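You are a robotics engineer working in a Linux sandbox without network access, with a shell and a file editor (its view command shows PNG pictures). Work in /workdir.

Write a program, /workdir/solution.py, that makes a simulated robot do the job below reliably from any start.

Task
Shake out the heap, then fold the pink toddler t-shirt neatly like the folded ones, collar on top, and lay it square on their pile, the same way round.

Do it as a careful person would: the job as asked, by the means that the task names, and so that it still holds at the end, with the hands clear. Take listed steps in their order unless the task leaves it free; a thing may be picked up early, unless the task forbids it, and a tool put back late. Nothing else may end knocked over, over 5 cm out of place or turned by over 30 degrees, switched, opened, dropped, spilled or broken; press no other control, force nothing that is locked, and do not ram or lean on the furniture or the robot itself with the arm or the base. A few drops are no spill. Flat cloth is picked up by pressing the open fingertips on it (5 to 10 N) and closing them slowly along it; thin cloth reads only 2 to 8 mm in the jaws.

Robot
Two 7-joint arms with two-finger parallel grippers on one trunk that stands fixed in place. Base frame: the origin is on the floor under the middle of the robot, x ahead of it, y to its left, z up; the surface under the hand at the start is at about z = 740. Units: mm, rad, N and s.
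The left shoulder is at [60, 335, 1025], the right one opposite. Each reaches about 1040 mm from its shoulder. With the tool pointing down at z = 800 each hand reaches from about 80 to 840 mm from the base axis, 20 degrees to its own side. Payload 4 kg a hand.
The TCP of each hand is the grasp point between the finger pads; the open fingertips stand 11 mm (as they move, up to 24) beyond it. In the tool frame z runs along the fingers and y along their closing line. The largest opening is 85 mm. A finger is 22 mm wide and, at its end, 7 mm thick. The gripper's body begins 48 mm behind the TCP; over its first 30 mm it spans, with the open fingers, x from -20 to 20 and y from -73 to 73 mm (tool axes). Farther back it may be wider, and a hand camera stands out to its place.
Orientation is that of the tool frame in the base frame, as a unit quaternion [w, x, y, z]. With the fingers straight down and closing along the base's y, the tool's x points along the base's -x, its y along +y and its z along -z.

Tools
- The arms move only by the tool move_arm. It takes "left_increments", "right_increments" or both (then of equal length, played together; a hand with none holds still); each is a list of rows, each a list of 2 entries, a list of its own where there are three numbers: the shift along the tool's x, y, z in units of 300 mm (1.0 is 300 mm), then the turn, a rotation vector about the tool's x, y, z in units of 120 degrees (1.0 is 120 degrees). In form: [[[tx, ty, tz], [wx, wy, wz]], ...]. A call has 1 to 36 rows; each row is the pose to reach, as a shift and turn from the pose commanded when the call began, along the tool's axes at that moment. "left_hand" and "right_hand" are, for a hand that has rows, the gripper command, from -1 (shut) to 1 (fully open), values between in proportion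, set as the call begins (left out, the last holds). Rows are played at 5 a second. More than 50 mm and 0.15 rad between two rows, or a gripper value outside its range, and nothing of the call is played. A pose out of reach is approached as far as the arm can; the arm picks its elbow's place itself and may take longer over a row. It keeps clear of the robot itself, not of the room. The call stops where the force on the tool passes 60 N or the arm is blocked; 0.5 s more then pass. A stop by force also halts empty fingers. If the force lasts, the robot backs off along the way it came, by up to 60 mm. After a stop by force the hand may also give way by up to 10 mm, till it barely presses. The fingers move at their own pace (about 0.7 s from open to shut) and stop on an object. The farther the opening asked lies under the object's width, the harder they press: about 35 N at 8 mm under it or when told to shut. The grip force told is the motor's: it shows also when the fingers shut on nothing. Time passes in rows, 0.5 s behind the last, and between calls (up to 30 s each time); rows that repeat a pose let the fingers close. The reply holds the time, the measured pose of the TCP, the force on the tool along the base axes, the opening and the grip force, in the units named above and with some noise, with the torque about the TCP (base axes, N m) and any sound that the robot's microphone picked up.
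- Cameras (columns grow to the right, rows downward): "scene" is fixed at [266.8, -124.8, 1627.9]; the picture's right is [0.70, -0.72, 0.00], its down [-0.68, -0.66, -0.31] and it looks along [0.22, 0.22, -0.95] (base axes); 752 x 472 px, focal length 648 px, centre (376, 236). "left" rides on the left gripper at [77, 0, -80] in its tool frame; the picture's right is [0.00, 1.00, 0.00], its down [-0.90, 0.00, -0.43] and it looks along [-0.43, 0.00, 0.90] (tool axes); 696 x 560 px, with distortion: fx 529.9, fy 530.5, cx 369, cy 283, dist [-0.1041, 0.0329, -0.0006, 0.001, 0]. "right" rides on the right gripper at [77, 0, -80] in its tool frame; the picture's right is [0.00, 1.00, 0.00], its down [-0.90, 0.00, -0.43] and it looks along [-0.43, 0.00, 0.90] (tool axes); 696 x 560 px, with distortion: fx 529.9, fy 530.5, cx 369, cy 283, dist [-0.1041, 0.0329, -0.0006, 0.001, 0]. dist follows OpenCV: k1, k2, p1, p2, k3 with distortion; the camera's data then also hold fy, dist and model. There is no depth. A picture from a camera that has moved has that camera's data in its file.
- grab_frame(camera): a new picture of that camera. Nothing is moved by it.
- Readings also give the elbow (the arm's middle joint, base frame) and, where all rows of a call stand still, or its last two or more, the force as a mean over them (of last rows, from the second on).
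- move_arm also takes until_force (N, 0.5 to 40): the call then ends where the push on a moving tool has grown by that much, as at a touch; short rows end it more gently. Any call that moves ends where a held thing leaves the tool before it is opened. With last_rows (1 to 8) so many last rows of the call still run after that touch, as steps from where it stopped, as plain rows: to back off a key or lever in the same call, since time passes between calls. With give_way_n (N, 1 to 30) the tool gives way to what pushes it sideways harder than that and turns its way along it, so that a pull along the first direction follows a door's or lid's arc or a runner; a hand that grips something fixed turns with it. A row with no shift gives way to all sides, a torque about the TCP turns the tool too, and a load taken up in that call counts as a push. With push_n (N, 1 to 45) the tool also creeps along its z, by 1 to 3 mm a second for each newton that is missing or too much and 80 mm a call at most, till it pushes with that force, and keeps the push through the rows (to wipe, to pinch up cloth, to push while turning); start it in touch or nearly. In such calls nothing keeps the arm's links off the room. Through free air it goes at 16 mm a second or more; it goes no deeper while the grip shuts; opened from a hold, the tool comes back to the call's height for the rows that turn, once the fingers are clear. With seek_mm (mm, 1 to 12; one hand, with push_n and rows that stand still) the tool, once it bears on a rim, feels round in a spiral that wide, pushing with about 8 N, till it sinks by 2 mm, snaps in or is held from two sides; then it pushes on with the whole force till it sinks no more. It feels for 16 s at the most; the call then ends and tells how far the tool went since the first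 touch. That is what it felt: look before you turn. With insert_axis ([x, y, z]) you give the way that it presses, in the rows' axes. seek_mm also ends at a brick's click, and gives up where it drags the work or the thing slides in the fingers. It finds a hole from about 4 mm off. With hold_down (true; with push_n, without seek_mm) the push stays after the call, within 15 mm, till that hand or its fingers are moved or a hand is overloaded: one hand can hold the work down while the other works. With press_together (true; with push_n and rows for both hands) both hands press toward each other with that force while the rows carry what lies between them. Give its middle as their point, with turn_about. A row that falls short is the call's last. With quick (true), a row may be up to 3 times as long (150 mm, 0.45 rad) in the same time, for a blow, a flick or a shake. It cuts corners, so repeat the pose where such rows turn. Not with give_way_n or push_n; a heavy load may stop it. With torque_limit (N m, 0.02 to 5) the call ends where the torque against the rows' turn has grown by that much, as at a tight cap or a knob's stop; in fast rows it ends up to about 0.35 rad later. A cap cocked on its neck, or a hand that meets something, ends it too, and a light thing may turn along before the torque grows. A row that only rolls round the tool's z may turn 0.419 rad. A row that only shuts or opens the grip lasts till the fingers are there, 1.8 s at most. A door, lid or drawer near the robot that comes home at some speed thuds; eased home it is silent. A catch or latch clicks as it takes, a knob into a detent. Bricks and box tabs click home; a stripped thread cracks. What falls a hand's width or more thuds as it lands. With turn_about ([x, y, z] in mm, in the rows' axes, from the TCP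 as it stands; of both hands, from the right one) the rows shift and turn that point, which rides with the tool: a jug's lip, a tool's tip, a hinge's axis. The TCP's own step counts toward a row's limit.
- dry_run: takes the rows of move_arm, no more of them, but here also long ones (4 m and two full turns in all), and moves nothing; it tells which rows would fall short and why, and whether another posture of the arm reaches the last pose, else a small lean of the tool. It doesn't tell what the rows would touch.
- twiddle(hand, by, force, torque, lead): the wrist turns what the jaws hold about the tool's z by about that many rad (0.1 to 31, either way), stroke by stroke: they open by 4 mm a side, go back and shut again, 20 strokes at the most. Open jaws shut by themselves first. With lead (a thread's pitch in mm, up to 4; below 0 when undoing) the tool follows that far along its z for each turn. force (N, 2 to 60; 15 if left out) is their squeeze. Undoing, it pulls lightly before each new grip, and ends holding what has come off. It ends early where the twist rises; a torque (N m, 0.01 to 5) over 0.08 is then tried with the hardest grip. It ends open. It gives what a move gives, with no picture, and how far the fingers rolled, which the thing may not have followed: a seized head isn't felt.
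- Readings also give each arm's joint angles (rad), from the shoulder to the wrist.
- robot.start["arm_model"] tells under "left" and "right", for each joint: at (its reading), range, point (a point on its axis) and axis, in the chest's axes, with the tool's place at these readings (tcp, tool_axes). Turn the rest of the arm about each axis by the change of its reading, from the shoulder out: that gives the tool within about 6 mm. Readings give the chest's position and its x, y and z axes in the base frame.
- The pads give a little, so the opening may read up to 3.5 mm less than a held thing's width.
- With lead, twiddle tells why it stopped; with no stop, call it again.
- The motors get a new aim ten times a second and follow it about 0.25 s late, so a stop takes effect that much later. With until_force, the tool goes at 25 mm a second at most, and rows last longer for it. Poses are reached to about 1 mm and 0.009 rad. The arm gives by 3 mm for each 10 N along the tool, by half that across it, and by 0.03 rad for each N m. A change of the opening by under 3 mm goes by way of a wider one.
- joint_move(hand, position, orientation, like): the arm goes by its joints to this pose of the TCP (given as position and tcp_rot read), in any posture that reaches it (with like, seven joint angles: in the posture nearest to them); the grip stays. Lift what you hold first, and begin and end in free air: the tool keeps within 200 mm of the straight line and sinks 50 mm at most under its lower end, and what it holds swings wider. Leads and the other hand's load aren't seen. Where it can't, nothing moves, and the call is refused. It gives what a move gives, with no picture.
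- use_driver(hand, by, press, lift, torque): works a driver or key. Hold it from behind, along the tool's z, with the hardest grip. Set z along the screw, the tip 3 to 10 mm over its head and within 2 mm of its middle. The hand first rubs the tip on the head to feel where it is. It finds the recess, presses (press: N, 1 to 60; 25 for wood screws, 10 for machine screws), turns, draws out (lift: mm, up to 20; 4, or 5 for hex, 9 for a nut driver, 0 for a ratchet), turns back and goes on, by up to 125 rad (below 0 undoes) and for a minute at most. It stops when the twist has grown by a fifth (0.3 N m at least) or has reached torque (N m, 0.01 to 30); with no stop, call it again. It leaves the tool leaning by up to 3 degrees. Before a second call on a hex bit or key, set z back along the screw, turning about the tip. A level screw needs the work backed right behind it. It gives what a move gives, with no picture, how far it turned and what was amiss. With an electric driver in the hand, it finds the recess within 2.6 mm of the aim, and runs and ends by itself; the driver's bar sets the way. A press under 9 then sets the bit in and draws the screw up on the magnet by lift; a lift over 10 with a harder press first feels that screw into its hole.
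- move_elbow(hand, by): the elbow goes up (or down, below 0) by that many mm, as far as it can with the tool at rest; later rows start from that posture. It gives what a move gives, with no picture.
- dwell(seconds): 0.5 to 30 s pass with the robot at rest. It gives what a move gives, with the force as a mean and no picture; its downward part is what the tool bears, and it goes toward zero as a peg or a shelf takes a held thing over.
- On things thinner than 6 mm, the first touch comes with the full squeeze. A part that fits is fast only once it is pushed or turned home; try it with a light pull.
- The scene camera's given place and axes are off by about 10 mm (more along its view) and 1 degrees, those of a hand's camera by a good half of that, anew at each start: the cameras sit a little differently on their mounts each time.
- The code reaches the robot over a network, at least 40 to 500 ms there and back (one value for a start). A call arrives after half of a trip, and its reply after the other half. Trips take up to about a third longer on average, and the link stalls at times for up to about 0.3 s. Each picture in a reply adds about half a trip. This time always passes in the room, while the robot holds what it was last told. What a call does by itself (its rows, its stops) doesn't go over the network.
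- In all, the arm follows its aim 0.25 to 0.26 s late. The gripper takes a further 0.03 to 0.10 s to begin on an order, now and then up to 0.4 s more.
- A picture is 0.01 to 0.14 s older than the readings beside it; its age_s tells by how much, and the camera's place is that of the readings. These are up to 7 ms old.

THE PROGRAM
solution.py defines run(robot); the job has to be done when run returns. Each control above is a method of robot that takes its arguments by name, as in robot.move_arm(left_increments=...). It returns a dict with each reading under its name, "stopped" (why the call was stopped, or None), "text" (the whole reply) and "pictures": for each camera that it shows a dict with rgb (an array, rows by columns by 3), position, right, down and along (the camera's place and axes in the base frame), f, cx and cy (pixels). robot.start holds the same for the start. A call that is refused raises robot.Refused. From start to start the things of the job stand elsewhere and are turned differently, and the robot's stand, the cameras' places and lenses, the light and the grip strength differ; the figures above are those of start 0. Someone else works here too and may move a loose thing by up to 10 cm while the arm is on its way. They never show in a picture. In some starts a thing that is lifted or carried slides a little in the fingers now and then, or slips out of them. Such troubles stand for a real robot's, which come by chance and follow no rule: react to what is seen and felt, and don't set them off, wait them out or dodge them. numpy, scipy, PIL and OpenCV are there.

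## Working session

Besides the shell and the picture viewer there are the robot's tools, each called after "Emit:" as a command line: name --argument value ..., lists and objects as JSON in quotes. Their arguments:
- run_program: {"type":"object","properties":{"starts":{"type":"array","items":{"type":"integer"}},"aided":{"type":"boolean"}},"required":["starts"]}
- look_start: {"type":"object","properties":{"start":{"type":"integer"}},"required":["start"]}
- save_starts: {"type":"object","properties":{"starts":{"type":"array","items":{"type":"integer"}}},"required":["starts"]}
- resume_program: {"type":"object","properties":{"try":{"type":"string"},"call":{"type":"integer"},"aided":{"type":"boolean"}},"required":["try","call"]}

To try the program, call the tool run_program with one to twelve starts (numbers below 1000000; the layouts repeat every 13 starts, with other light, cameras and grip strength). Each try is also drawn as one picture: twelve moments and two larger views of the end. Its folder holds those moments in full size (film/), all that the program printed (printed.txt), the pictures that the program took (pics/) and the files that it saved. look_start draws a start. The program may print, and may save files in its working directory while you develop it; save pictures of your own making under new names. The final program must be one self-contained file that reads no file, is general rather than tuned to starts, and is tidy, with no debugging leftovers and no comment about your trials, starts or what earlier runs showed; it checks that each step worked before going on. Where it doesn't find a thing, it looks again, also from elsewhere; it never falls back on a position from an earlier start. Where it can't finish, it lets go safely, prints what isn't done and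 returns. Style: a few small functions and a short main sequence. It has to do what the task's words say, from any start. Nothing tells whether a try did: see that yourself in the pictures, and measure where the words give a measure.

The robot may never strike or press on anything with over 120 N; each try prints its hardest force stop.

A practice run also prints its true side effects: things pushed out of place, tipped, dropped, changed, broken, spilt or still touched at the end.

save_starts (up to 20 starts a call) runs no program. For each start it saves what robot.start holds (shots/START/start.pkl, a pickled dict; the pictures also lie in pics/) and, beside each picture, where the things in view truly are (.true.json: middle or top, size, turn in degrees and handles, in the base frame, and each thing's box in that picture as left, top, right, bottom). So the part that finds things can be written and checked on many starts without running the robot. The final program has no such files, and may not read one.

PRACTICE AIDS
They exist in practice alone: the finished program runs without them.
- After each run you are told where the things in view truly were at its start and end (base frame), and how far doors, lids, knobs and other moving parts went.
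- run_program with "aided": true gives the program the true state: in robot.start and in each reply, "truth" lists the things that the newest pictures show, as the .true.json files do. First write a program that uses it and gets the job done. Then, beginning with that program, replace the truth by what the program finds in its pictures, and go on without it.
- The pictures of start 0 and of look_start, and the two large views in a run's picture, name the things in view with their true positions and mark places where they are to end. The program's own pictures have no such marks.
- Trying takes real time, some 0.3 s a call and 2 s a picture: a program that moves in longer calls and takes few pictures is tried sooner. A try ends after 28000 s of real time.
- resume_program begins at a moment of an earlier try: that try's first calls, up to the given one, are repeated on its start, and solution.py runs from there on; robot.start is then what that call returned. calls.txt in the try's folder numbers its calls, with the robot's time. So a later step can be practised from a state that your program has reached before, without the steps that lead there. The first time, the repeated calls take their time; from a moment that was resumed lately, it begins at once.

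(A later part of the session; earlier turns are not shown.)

View /workdir/tmp/a.png

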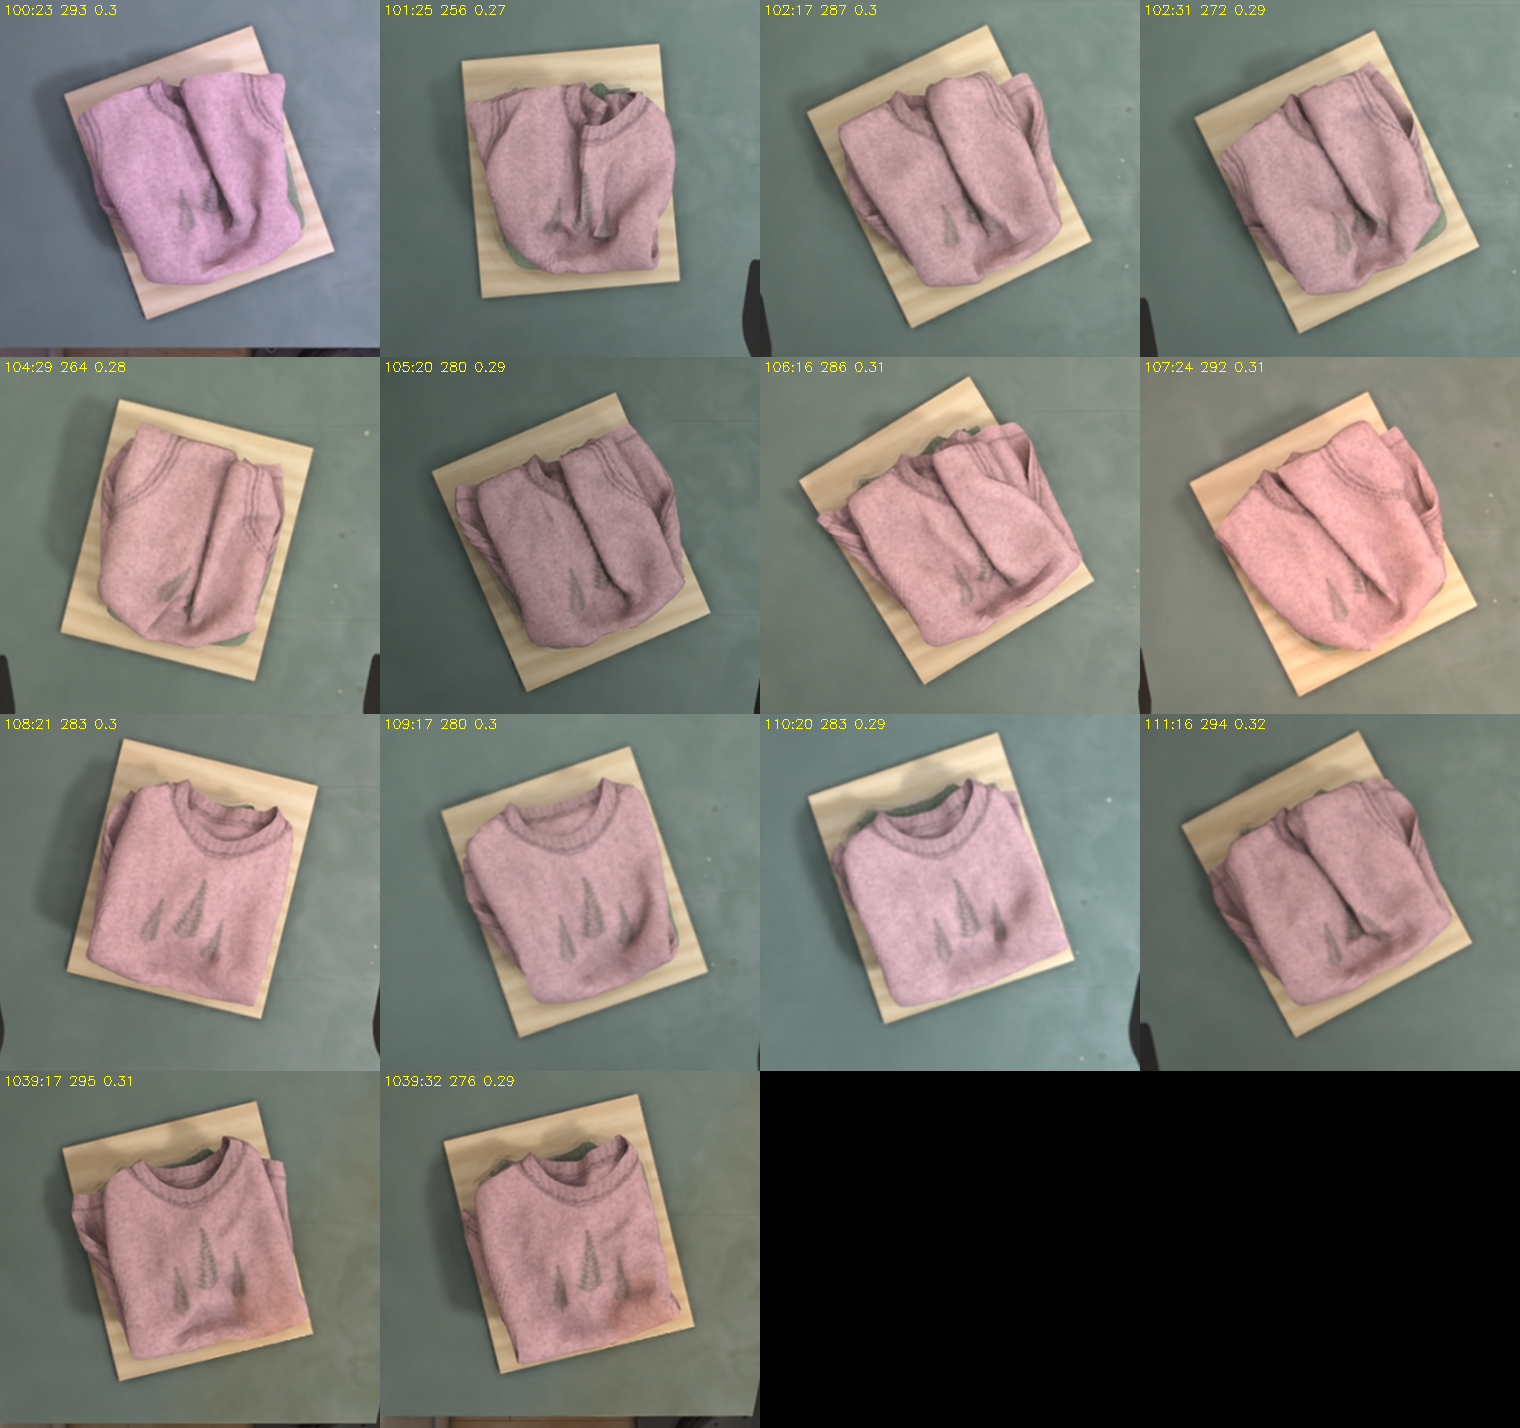

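```bash
cd /workdir; ls; wc -l dev/*.py; cat dev/main.py
```

```text
dev
old
pics
runs
shots
solution.py
start0
tmp
   303 dev/base.py
    20 dev/e1.py
    31 dev/e2.py
    35 dev/e3.py
   160 dev/e4.py
   228 dev/e5.py
   287 dev/e6.py
   324 dev/e7.py
    38 dev/fake.py
    46 dev/kin.py
    22 dev/kin2.py
   112 dev/lib0.py
    47 dev/log.py
   474 dev/main.py
    13 dev/mont.py
    11 dev/rep.py
   137 dev/see.py
    27 dev/show.py
     5 dev/st1029.py
    28 dev/vis.py
    46 dev/x1.py
    29 dev/x2.py
    33 dev/x3.py
    36 dev/x4.py
    36 dev/x5.py
    35 dev/x6.py
    16 dev/x7.py
    10 dev/xs.py
  2589 total


# ---------------------------------------------------------------- looking

WORK = np.array([570.0, -70.0])
PARK = {"left": np.array([520, 330, 1050, 180, 0, 0.0]), "right": np.array([500, -480, 1000, -180, 0, 0.0])}
SURVEY = np.array([[580, 290, 1080, 90, 0, -10], [540, 330, 1150, 180, 25, 0], [540, 180, 1100, 260, 0, 15]], float)
SEARCH = np.array([[556, -90], [570, 370], [556, -330], [680, 100]], float)


class Eye:
    """The left hand's camera, calibrated from a few views of the table."""

    def __init__(self, arms):
        self.arms = arms
        pictures = [arms.reply["pictures"]["left"], *map(self.picture_from, SURVEY), self.picture_of(SEARCH[0])]
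        self.mount = calibrate(pictures)
        _pickle.dump(self.mount, open("mount.pkl", "wb"))  # dev

    def picture_from(self, pose):
        self.arms.move({"left": [pose], "right": [PARK["right"]]}, step=90, quick=True, rest=1, opening=85)
        return self.arms.robot.grab_frame(camera="left")["pictures"]["left"]

    def picture_of(self, centre, height=1240):
        x, y = np.clip(centre, (520, -50), (680, 420))
        return self.picture_from(np.array([x - 36, y, height, 180, 25, bearing((600, centre[1] - y))]))

    def shirt(self, z=TABLE + 5):
        """A map with the whole shirt in it, and the shirt's mask."""
        for centre in SEARCH:
            for last in (False, False, True):
                view = Map(self.picture_of(centre), self.mount, z)
                mask = view.shirt()
                if mask.sum() < 2000:
                    break
                if last or view.seen[cv2.dilate(mask.astype(np.uint8), disc(4)) > 0].all():
                    return view, mask
                centre = points_of(mask).mean(axis=0)
        raise Trouble("the shirt is not in sight")

    def pile(self):
        """The frames of the pile and of the board under it."""
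        for centre in np.roll(SEARCH, -1, axis=0):
            for height in (1240, 1150, 1190, 1110):
                picture = self.picture_of(centre, height)
                found = find_board(Map(picture, self.mount, TABLE + 5))
                if found is None:
                    break
                board, size = found
                if height < 1240 and np.abs(size - BOARD_SIZE).max() < 15:
                    pile = find_pile(Map(picture, self.mount, PILE_TOP - 10), board)
                    if pile:
                        return pile, board
                centre = board.origin
        raise Trouble("the pile is not in sight")


# ---------------------------------------------------------------- pinching

YAW_RANGE = (25, 300)
HAND_SPHERES = np.array([[0, 0, 0, 25], [0, 35, -50, 30], [0, -35, -50, 30], [77, 0, -90, 28],
                         [0, 0, -120, 45], [45, 0, -160, 45], [0, 0, -200, 48], [0, 0, -300, 50]], float)


def hand_spheres(pose):
    return pose[:3] + HAND_SPHERES[:, :3] @ tool_axes(pose).T


def clearance(one, other):
    radii = HAND_SPHERES[:, 3]
    return np.min(np.linalg.norm(hand_spheres(one)[:, None] - hand_spheres(other), axis=2) - radii[:, None] - radii)


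def distance(hand, spot):
    return np.linalg.norm(spot - SHOULDER[hand][:2])


def handy(left, right):
    """Whether the left and the right hand can pinch these two spots at once."""
    ahead, beside = left - right
    crossing = right[1] if ahead > 0 else -left[1]
    return (np.hypot(ahead, beside) > 180 and max(distance("left", left), distance("right", right)) < 820
            and (beside > 0.5 * abs(ahead) or beside > -0.3 * abs(ahead) and crossing < 90))


def share_out(one, other):
    """The two spots as (left, right), if the hands can take them either way round."""
    return max((pair for pair in ((one, other), (other, one)) if handy(*pair)), key=lambda p: p[0][1], default=None)


def grip_poses(spots, inward, turn):
    """Poses that close along these directions, keep the hands apart and leave the wrists room to turn."""
    options = []
    for hand, apart in lean_apart(spots).items():
        hinge = normal(unit(inward[hand]))
        if spots[hand][0] < max(spot[0] for spot in spots.values()) - 100:
            apart[0] = 1.5 * abs(apart[1])
        pose = pose_at(hand, np.r_[spots[hand], TABLE], bearing(hinge), hinge * (hinge @ apart), hinge)
        options.append([pose + [0, 0, 0, 180 * k, 0, 0] for k in range(-3, 4)])

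    def cost(poses):
        total = 10 * max(0, 50 - clearance(*poses)) if len(poses) == 2 else 0
        for hand, pose in zip(spots, poses):
            for yaw in SIDE[hand] * (pose[3] + np.array([0, turn])):
                total += 20 * max(0, YAW_RANGE[0] - yaw, yaw - YAW_RANGE[1]) + 0.1 * abs(yaw - 170)
            total += 10 * max(0, TABLE + 95 - hand_spheres(pose)[3, 2])
        return total

    return dict(zip(spots, min(product(*options), key=cost)))


def aside(hand, point, by):
    """This place moved toward the hand's own side of the table."""
    return np.array([point[0], np.clip(point[1] + SIDE[hand] * by, -480, 380)])


def press_and_close(arms, hands):
    for _ in range(5):
        arms.stay(hands, 3, push_n=6)
        if all(arms.reply[hand + "_force"][2] > 3 for hand in hands):
            break
    arms.stay(hands, opening=0, push_n=6)


def pinch(arms, spots, inward, opening, turn=0.0):
    """Pinch the cloth at a spot for each hand; a hand that stays empty tries again, farther in."""
    poses = grip_poses(spots, inward, turn)
    log("pinch", {h: np.round(p).tolist() for h, p in poses.items()}, round(clearance(*poses.values())) if len(poses) == 2 else "")  # dev
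    require(len(poses) == 1 or clearance(*poses.values()) > 15, "the hands would meet")
    paths = {hand: [PARK[hand]] for hand in HANDS}
    for hand, pose in poses.items():
        pose[2] += 6 + 11 * np.sin(np.radians(np.linalg.norm(pose[4:])))
        above = pose_at(hand, np.r_[aside(hand, spots[hand], 110), 960], pose[3], pose[4:])
        paths[hand] = [above, pose + [0, 0, 75, 0, 0, 0]]
    if "left" not in spots:
        arms.move({"left": paths.pop("left")}, step=90, quick=True)
    arms.move(paths, step=90, quick=True, opening=opening, rest=1)
    arms.move({hand: [pose] for hand, pose in poses.items()}, step=5, until_force=5)
    press_and_close(arms, spots)
    for wider in (8, 16):
        empty = [hand for hand in spots if not arms.holds(hand)]
        if empty:
            log("MISSED", empty)  # dev
            arms.move({h: [arms.shifted(h, z=25)] for h in empty}, step=15)
            arms.stay(empty, opening=opening + wider)
            arms.move({h: [arms.shifted(h, *(4 * unit(inward[h])), -20)] for h in empty}, step=10)
            press_and_close(arms, empty)
    require(all(map(arms.holds, spots)), "the fingers caught no cloth")


def let_go(arms, hands, opening=32, back=(0.0, 0.0)):
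    """Open the hands, raise them a little closer together so that no cloth stays taut on them, and part them."""
    arms.stay(hands, opening=opening)
    middle = np.mean([arms.tip(hand) for hand in hands], axis=0)
    paths = {}
    for hand in hands:
        tip = arms.tip(hand) + [*back, 45] + 5 * unit(middle - arms.tip(hand))
        way = tip, np.r_[tip[:2], max(tip[2], 860)], np.r_[aside(hand, tip, 60), max(tip[2], 920)]
        paths[hand] = [pose_at(hand, point, arms.pose[hand][3], arms.pose[hand][4:]) for point in way]
    arms.move(paths)


def set_down(arms):
    """After any trouble: lay what the hands still hold up on the middle of the table, and let go."""
    tips = {hand: arms.tip(hand) for hand in HANDS if arms.holds(hand) and arms.tip(hand)[2] > TABLE + 25}
    with suppress(Trouble):
        if tips:
            for hand in set(HANDS) - set(tips):
                let_go(arms, [hand])
                arms.move({hand: [PARK[hand]]})
            shift = WORK - np.mean([tip[:2] for tip in tips.values()], axis=0)
            arms.carry([{h: np.r_[tip[:2] + shift * part, max(tip[2], 950)] for h, tip in tips.items()} for part in (0, 1)])
            arms.carry([{h: np.r_[tip[:2] + shift, TABLE + 50] for h, tip in tips.items()}], step=25)
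    with suppress(Trouble):
        let_go(arms, HANDS)


# ---------------------------------------------------------------- shaking out and spreading

class Sight:
    """What one picture tells about the shirt before it is folded."""

    def __init__(self, view, mask):
        self.mask = mask
        self.points = points_of(mask)
        self.hem = find_hem(view, mask)
        self.frame, self.share = fit_shirt(mask, self.hem[0]) if self.hem else (None, 0)
        self.face_up = self.share > 0.8 and print_shows(view, mask, self.frame, 222)

    def ready(self, slack):
        """Whether it lies flat and face down, sleeves out and collar away, where both hands can fold it."""
        if self.face_up or self.share <= max(0.8, 1 - 0.07 * slack):
            return False
        across = self.frame.of(self.points)[:, 0]
        return (len(self.points) > FLAT_AREA * (1 - 0.08 * slack) and min(across.max(), -across.min()) > 170
                and abs(bearing(self.frame.along)) < 12 and np.linalg.norm(self.frame.at([0, 140]) - WORK) < 45)

    def strayed(self):
        return np.linalg.norm(self.points.mean(axis=0) - WORK) > 240

    def packed(self):
        return len(self.points) > 0.82 * rectangle(self.mask, (1, 0))[1].prod()

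    def corner_grip(self, tip):
        """The spot just inside a corner, and the direction into the cloth."""
        inward = unit(self.points[np.linalg.norm(self.points - tip, axis=1) < 45].mean(axis=0) - tip)
        return tip + 14 * inward, inward


def lift(arms, hands):
    arms.carry([{hand: np.r_[arms.tip(hand)[:2], arms.tip(hand)[2] + 70] for hand in hands}], until_force=15, step=5)
    require(not arms.reply["stopped"], "the cloth is caught")


def shake(arms, hands):
    arms.play({h: [arms.shifted(h, z=-70), arms.shifted(h)] * 2 + [arms.shifted(h)] for h in hands}, quick=True)


def hang_by_one(arms, spot, inward):
    """Lift the shirt by one spot, shake it and draw it out along the table."""
    hand = "right" if distance("right", spot) < max(720, distance("left", spot)) else "left"
    pinch(arms, {hand: spot}, {hand: inward}, 36)
    lift(arms, [hand])
    arms.carry([{hand: point} for point in (np.r_[spot, 1080], (560, 60, 1165))])
    shake(arms, [hand])
    arms.carry([{hand: point} for point in ((560, 120, 1125), (560, -290, TABLE + 11))])
    let_go(arms, [hand], 35)


def hang_by_two(arms, spots, inward, opening, turn, start, end, height):
    """Lift the shirt by two spots, turn it, pull it taut, shake it and lay it down from start to end."""
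    pinch(arms, dict(zip(HANDS, spots)), dict(zip(HANDS, inward)), opening, turn)
    lift(arms, HANDS)
    chord, middle = spots[0] - spots[1], (spots[0] + spots[1]) / 2
    span = np.linalg.norm(chord) - 4

    def pair(centre, z, span, part=1.0):
        half = heading(bearing(chord) + turn * part) * span / 2
        return {hand: np.r_[centre + SIDE[hand] * half, TABLE + z] for hand in HANDS}

    arms.carry([pair(middle + (WORK - middle) * part, 70 + 315 * min(1, 1.4 * part), span, part)
                for part in (1 / 3, 2 / 3, 1)], turn)
    arms.carry([pair(WORK, 385, 460)], until_force=3, step=5)
    span = np.linalg.norm(arms.tip("left") - arms.tip("right")) - 10
    arms.carry([pair(WORK, 385, span)])
    shake(arms, HANDS)
    start, end = WORK + start, WORK + end
    arms.carry([pair(start, height, span)], rest=2)
    arms.carry([pair(end - 35 * unit(end - start), 16, span), pair(end, 8, span)])
    let_go(arms, HANDS, 35)


# Each of the next three gives the arguments of a hang by two, or None if the shirt does not offer it.

def by_tips(sight, tried):
    """Two corners far apart. After such a hang the one that hung lowest lies farthest away and is taken next."""
    pairs = combinations(tips(sight.mask, 35), 2)
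    if tried[-1:] == ["tips"]:
        rim = outline(sight.mask)
        pairs = [(rim[np.argmax(rim[:, 0])], rim[np.argmax(rim @ [-0.5, side])]) for side in (1, -1)]
    pairs = sorted(filter(None, (share_out(*pair) for pair in pairs)), key=lambda p: np.linalg.norm(p[0] - p[1]))
    if not pairs or "one" not in tried:
        return None
    spots, inward = zip(*map(sight.corner_grip, pairs[0 if tried[-2:] == ["tips", "tips"] else -1]))
    return spots, inward, 36, wrap(90 - bearing(spots[0] - spots[1])), (275, 0), (-115, 0), 345


def by_hem(sight):
    """The hem's corners. The shirt is laid out sideways, so that either hand can take either shoulder."""
    if not sight.hem:
        return None
    frame, half = sight.hem
    uv = frame.of(sight.points)
    spots = share_out(*(frame.at([u, reach_of(uv, 1, -1, u) + 6]) for u in (half - 17, 17 - half)))
    turn = wrap(90 - bearing(frame.along))
    turn = turn if abs(turn) < 115 else wrap(turn + 180)
    return spots and (spots, [frame.along] * 2, 28, turn, (0, 155), (0, -225), 355)


def by_shoulders(sight, turn_over):
    """The shoulders. The shirt is laid out with the collar away from the robot."""
    if sight.share <= 0.8:
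        return None
    frame, uv = sight.frame, sight.frame.of(sight.points)
    spots = [frame.at([u, reach_of(uv, 1, 1, u, 3) - 8]) for u in ((-120, 120) if turn_over else (120, -120))]
    turn = wrap(90 - bearing(spots[0] - spots[1]))
    return (spots, [-frame.along] * 2, 28, turn, (-205, 0), (142, 0), 335) if handy(*spots) else None


def open_further(arms, sight, tried):
    """One more hang, by the best grip on offer; none is taken more than thrice between two hangs by one hand."""
    if sight.strayed() or tried[-2:] == ["one", "one"] or (not tried and sight.packed()):
        depth = ndimage.distance_transform_edt(sight.mask)
        tried.append("middle")
        return hang_by_one(arms, random.choice(points_of(depth > depth.max() / 2)), np.array([0, 1.0]))
    recent = list(takewhile("one".__ne__, reversed(tried)))
    offers = [("shoulders", by_shoulders(sight, sight.face_up)), ("hem", by_hem(sight)),
              ("shoulders", by_shoulders(sight, not sight.face_up))]
    offers.sort(key=lambda offer: [offer[0]] == tried[-1:])
    for name, hang in offers + [("tips", by_tips(sight, tried))]:
        if hang and recent.count(name) < 3:
            tried.append(name)
            return hang_by_two(arms, *hang)
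    tried.append("one")
    corner = min(tips(sight.mask, 35), key=lambda tip: min(distance(h, tip) for h in HANDS) > 740 or tip[0] < 375)
    return hang_by_one(arms, *sight.corner_grip(corner))


def spread(arms, eye, slack):
    """Shake the shirt out until it lies ready for folding; its frame and mask."""
    tried = []
    while arms.reply["time"] < LAST_HANG:
        sight = Sight(*eye.shirt())
        log("area", len(sight.points) / 100, "hem", sight.hem and np.round(sight.hem[0].origin).tolist(), "share", round(sight.share, 2), "front", sight.face_up, tried)  # dev
        if sight.ready(slack + 0.5 * max(0, tried.count("shoulders") - 1)):
            return sight.frame, sight.mask
        try:
            open_further(arms, sight, tried)
        except Trouble as trouble:
            print("While spreading:", trouble)
            set_down(arms)
    raise Trouble("the shirt would not lie flat")


# ---------------------------------------------------------------- folding

def fold(arms, spots, goals, opening, end_height):
    """Pinch two spots on an edge and carry them over to their goals in an arch."""
    pinch(arms, spots, {hand: goals[hand] - spots[hand] for hand in HANDS}, opening)

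    def on_arch(hand, angle):
        way = goals[hand] - spots[hand]
        height = end_height * min(1, angle) + 0.4 * np.linalg.norm(way) * np.sin(angle)
        return np.r_[spots[hand] + way * (1 - np.cos(angle)) / 2, TABLE + height]

    arms.carry([{hand: on_arch(hand, angle) for hand in HANDS}
                for angle in np.radians([15, 40, 65, 90, 115, 140, 165, 180])], step=20)
    let_go(arms, HANDS, 30)


def fold_side(arms, frame, mask, side, line):
    """Fold one side with its sleeve onto the back, at this distance from the middle."""
    uv = frame.of(points_of(mask)) * [side, 1]
    v = max(reach_of(uv, 1, -1, 112), 0) + 15
    hem = np.array([reach_of(uv, 0, 1, v, 3) - 7, v])
    sleeve = uv[uv[:, 1] > 160]
    sleeve = sleeve[np.argmax(sleeve @ [1, 0.3])] - [13, 0]
    # The hem end is made the narrower one, so that it stays hidden under the collar end.
    grips = dict(zip(HANDS, ((*sleeve, line + 12), (*hem, line - 1))[::side]))
    fold(arms, {hand: frame.at([side * u, v]) for hand, (u, v, _) in grips.items()},
         {hand: frame.at([side * (2 * mirror - u), v]) for hand, (u, v, mirror) in grips.items()}, 24, 14)


def fold_sides(arms, eye, frame, mask, slack):
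    """Fold the shirt to a strip; its frame and mask."""
    fold_side(arms, frame, mask, 1, FOLDED_SIZE[0] / 2)
    _, mask = eye.shirt()
    frame, share = fit_shirt(mask, frame, (-1,))
    left, _ = side_edges(frame, mask)
    log("first side", np.round(left), round(share, 2))  # dev
    require(share > 0.7 and np.abs(left - FOLDED_SIZE[0] / 2).max() < 16 * slack, "the first side lies crooked")
    fold_side(arms, frame, mask, -1, FOLDED_SIZE[0] - 1 - left.mean())
    return look_at_strip(eye, frame, slack)


def look_at_strip(eye, frame, slack):
    _, mask = eye.shirt(TABLE + 8)
    frame, size = rectangle(mask, frame.along)
    frame = Frame(frame.at([0, -size[1] / 2]), frame.along)
    left, right = side_edges(frame, mask)
    slope, offset = np.polyfit(STATIONS, (left + right) / 2, 1)
    log("strip", np.round(size), np.round(left - right), np.round((left + right) / 2))  # dev
    require(abs(size[1] - LENGTH) < 16 * slack and np.abs(left - right - FOLDED_SIZE[0]).max() < 20 * slack,
            "the sides lie crooked")
    return Frame(frame.at([offset, 0]), frame.along + slope * frame.across), mask


def fold_in_half(arms, frame, mask):
    """Fold the hem up to the collar."""
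    uv = frame.of(points_of(mask))
    line = uv[:, 1].max() - FOLDED_SIZE[1] - 11
    spots, goals = {}, {}
    for hand in HANDS:
        u = reach_of(uv, 0, SIDE[hand], 40) - SIDE[hand] * 19
        v = reach_of(uv, 1, -1, u, 4) + 10
        spots[hand], goals[hand] = frame.at([u, v]), frame.at([u + 4, 2 * line - v])
    fold(arms, spots, goals, 30, 24)


def neat_packet(mask, along, slack):
    """The frame of the folded shirt, which has to be a well filled rectangle of the right size."""
    frame, size = rectangle(mask, along)
    log("packet", np.round(frame.origin), round(bearing(frame.along)), np.round(size), round(mask.sum() / size.prod(), 2))  # dev
    require(np.abs(size - FOLDED_SIZE - [3, 2]).max() < 20 * slack and mask.sum() > (1 - 0.15 * slack) * size.prod(),
            "the folded shirt is untidy")
    return frame


# ---------------------------------------------------------------- onto the pile

def turn_over(arms, packet, mask, pile):
    """Pinch the fold and roll the shirt over its open end, so that the collar comes on top."""
    uv = packet.of(points_of(mask))
    v = reach_of(uv, 1, -1, 0, 30)
    u = (reach_of(uv, 0, 1, v + 30) + reach_of(uv, 0, -1, v + 30)) / 2
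    turn = wrap(bearing(pile.along) - bearing(packet.along)) + 180
    pinch(arms, {"left": packet.at([u, v + 11])}, {"left": packet.along}, 30, turn)
    roll = (0, 30), (-120, 50), (-110, 120), (-60, 182), (0, 185), (60, 155), (130, 105), (185, 60)
    arms.carry([{"left": np.r_[packet.at([u, v + way]), TABLE + z]} for way, z in roll], step=25)


def tow_onto(arms, pile, along):
    """Draw the shirt by its fold round the far end of the pile, then back over it, and let go."""
    radius, trail = 70, 95
    pivot = pile.at([-radius, 195])
    here = np.r_[arms.tip("left")[:2], TABLE + 60]
    way = pivot - (here[:2] - trail * along)
    first = bearing(way) - np.degrees(np.arcsin(min(1, radius / np.linalg.norm(way))))
    last = bearing(pile.along) + 180

    def on_bend(angle):
        z = np.interp(last - angle, [0, 50], [110, 60])
        return np.r_[pivot + radius * heading(angle - 90) + trail * heading(angle), TABLE + z]

    arms.carry([{"left": here + (on_bend(first) - here) * 0.3}], first - bearing(along), step=25)
    arms.carry([{"left": on_bend(first)}], step=25)
    arms.carry([{"left": on_bend(angle)} for angle in np.linspace(first, last, 11)[1:]], last - first, step=25)
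    climb = (70, 112), (30, 115), (-15, 88), (-52, 52), (-80, 26), (-74, 14)
    arms.carry([{"left": np.r_[pile.at([0, v]), PILE_TOP + z]} for v, z in climb], step=15)
    let_go(arms, ["left"], 30, -40 * pile.along)


def check_on_pile(eye, pile, board, slack):
    picture = eye.picture_of(board.origin, 1150)
    wood = board.of(points_of(Map(picture, eye.mount, TABLE + 5).board()))
    require(np.any(np.abs(wood) > BOARD_SIZE / 2 + 12, axis=1).sum() < 0.1 * len(wood), "the pile has moved")
    view = Map(picture, eye.mount, PILE_TOP + 15)
    mask = view.shirt()
    require(mask.any(), "the shirt missed the pile")
    packet = neat_packet(mask, pile.along, 1.2 * slack)
    log("final", np.round(pile.of(packet.origin)), round(wrap(bearing(packet.along) - bearing(pile.along))))  # dev
    require(print_shows(view, mask, packet, -30), "the collar is not on top")
    require(np.linalg.norm(packet.origin - pile.origin) < 20 * slack
            and abs(wrap(bearing(packet.along) - bearing(pile.along))) < 9 * slack, "the shirt is not square on the pile")


# ---------------------------------------------------------------- the job

def fold_and_stack(arms, eye, slack):
    frame, mask = spread(arms, eye, slack)
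    frame, mask = fold_sides(arms, eye, frame, mask, slack)
    fold_in_half(arms, frame, mask)
    pile, board = eye.pile()
    _, mask = eye.shirt(TABLE + 12)
    packet = neat_packet(mask, frame.along, slack)
    turn_over(arms, packet, mask, pile)
    tow_onto(arms, pile, packet.along)
    check_on_pile(eye, pile, board, slack)


def run(robot):
    arms, eye = Arms(robot), None
    for slack in np.arange(1, 2.5, 0.25):
        try:
            eye = eye or Eye(arms)
            fold_and_stack(arms, eye, slack)
            print("The shirt lies folded on the pile.")
            return
        except Trouble as trouble:
            print("Trouble:", trouble)
            set_down(arms)
        if arms.reply["time"] > LAST_RESTART:
            break
    print("Not done: the shirt does not lie neatly folded on the pile.")
```

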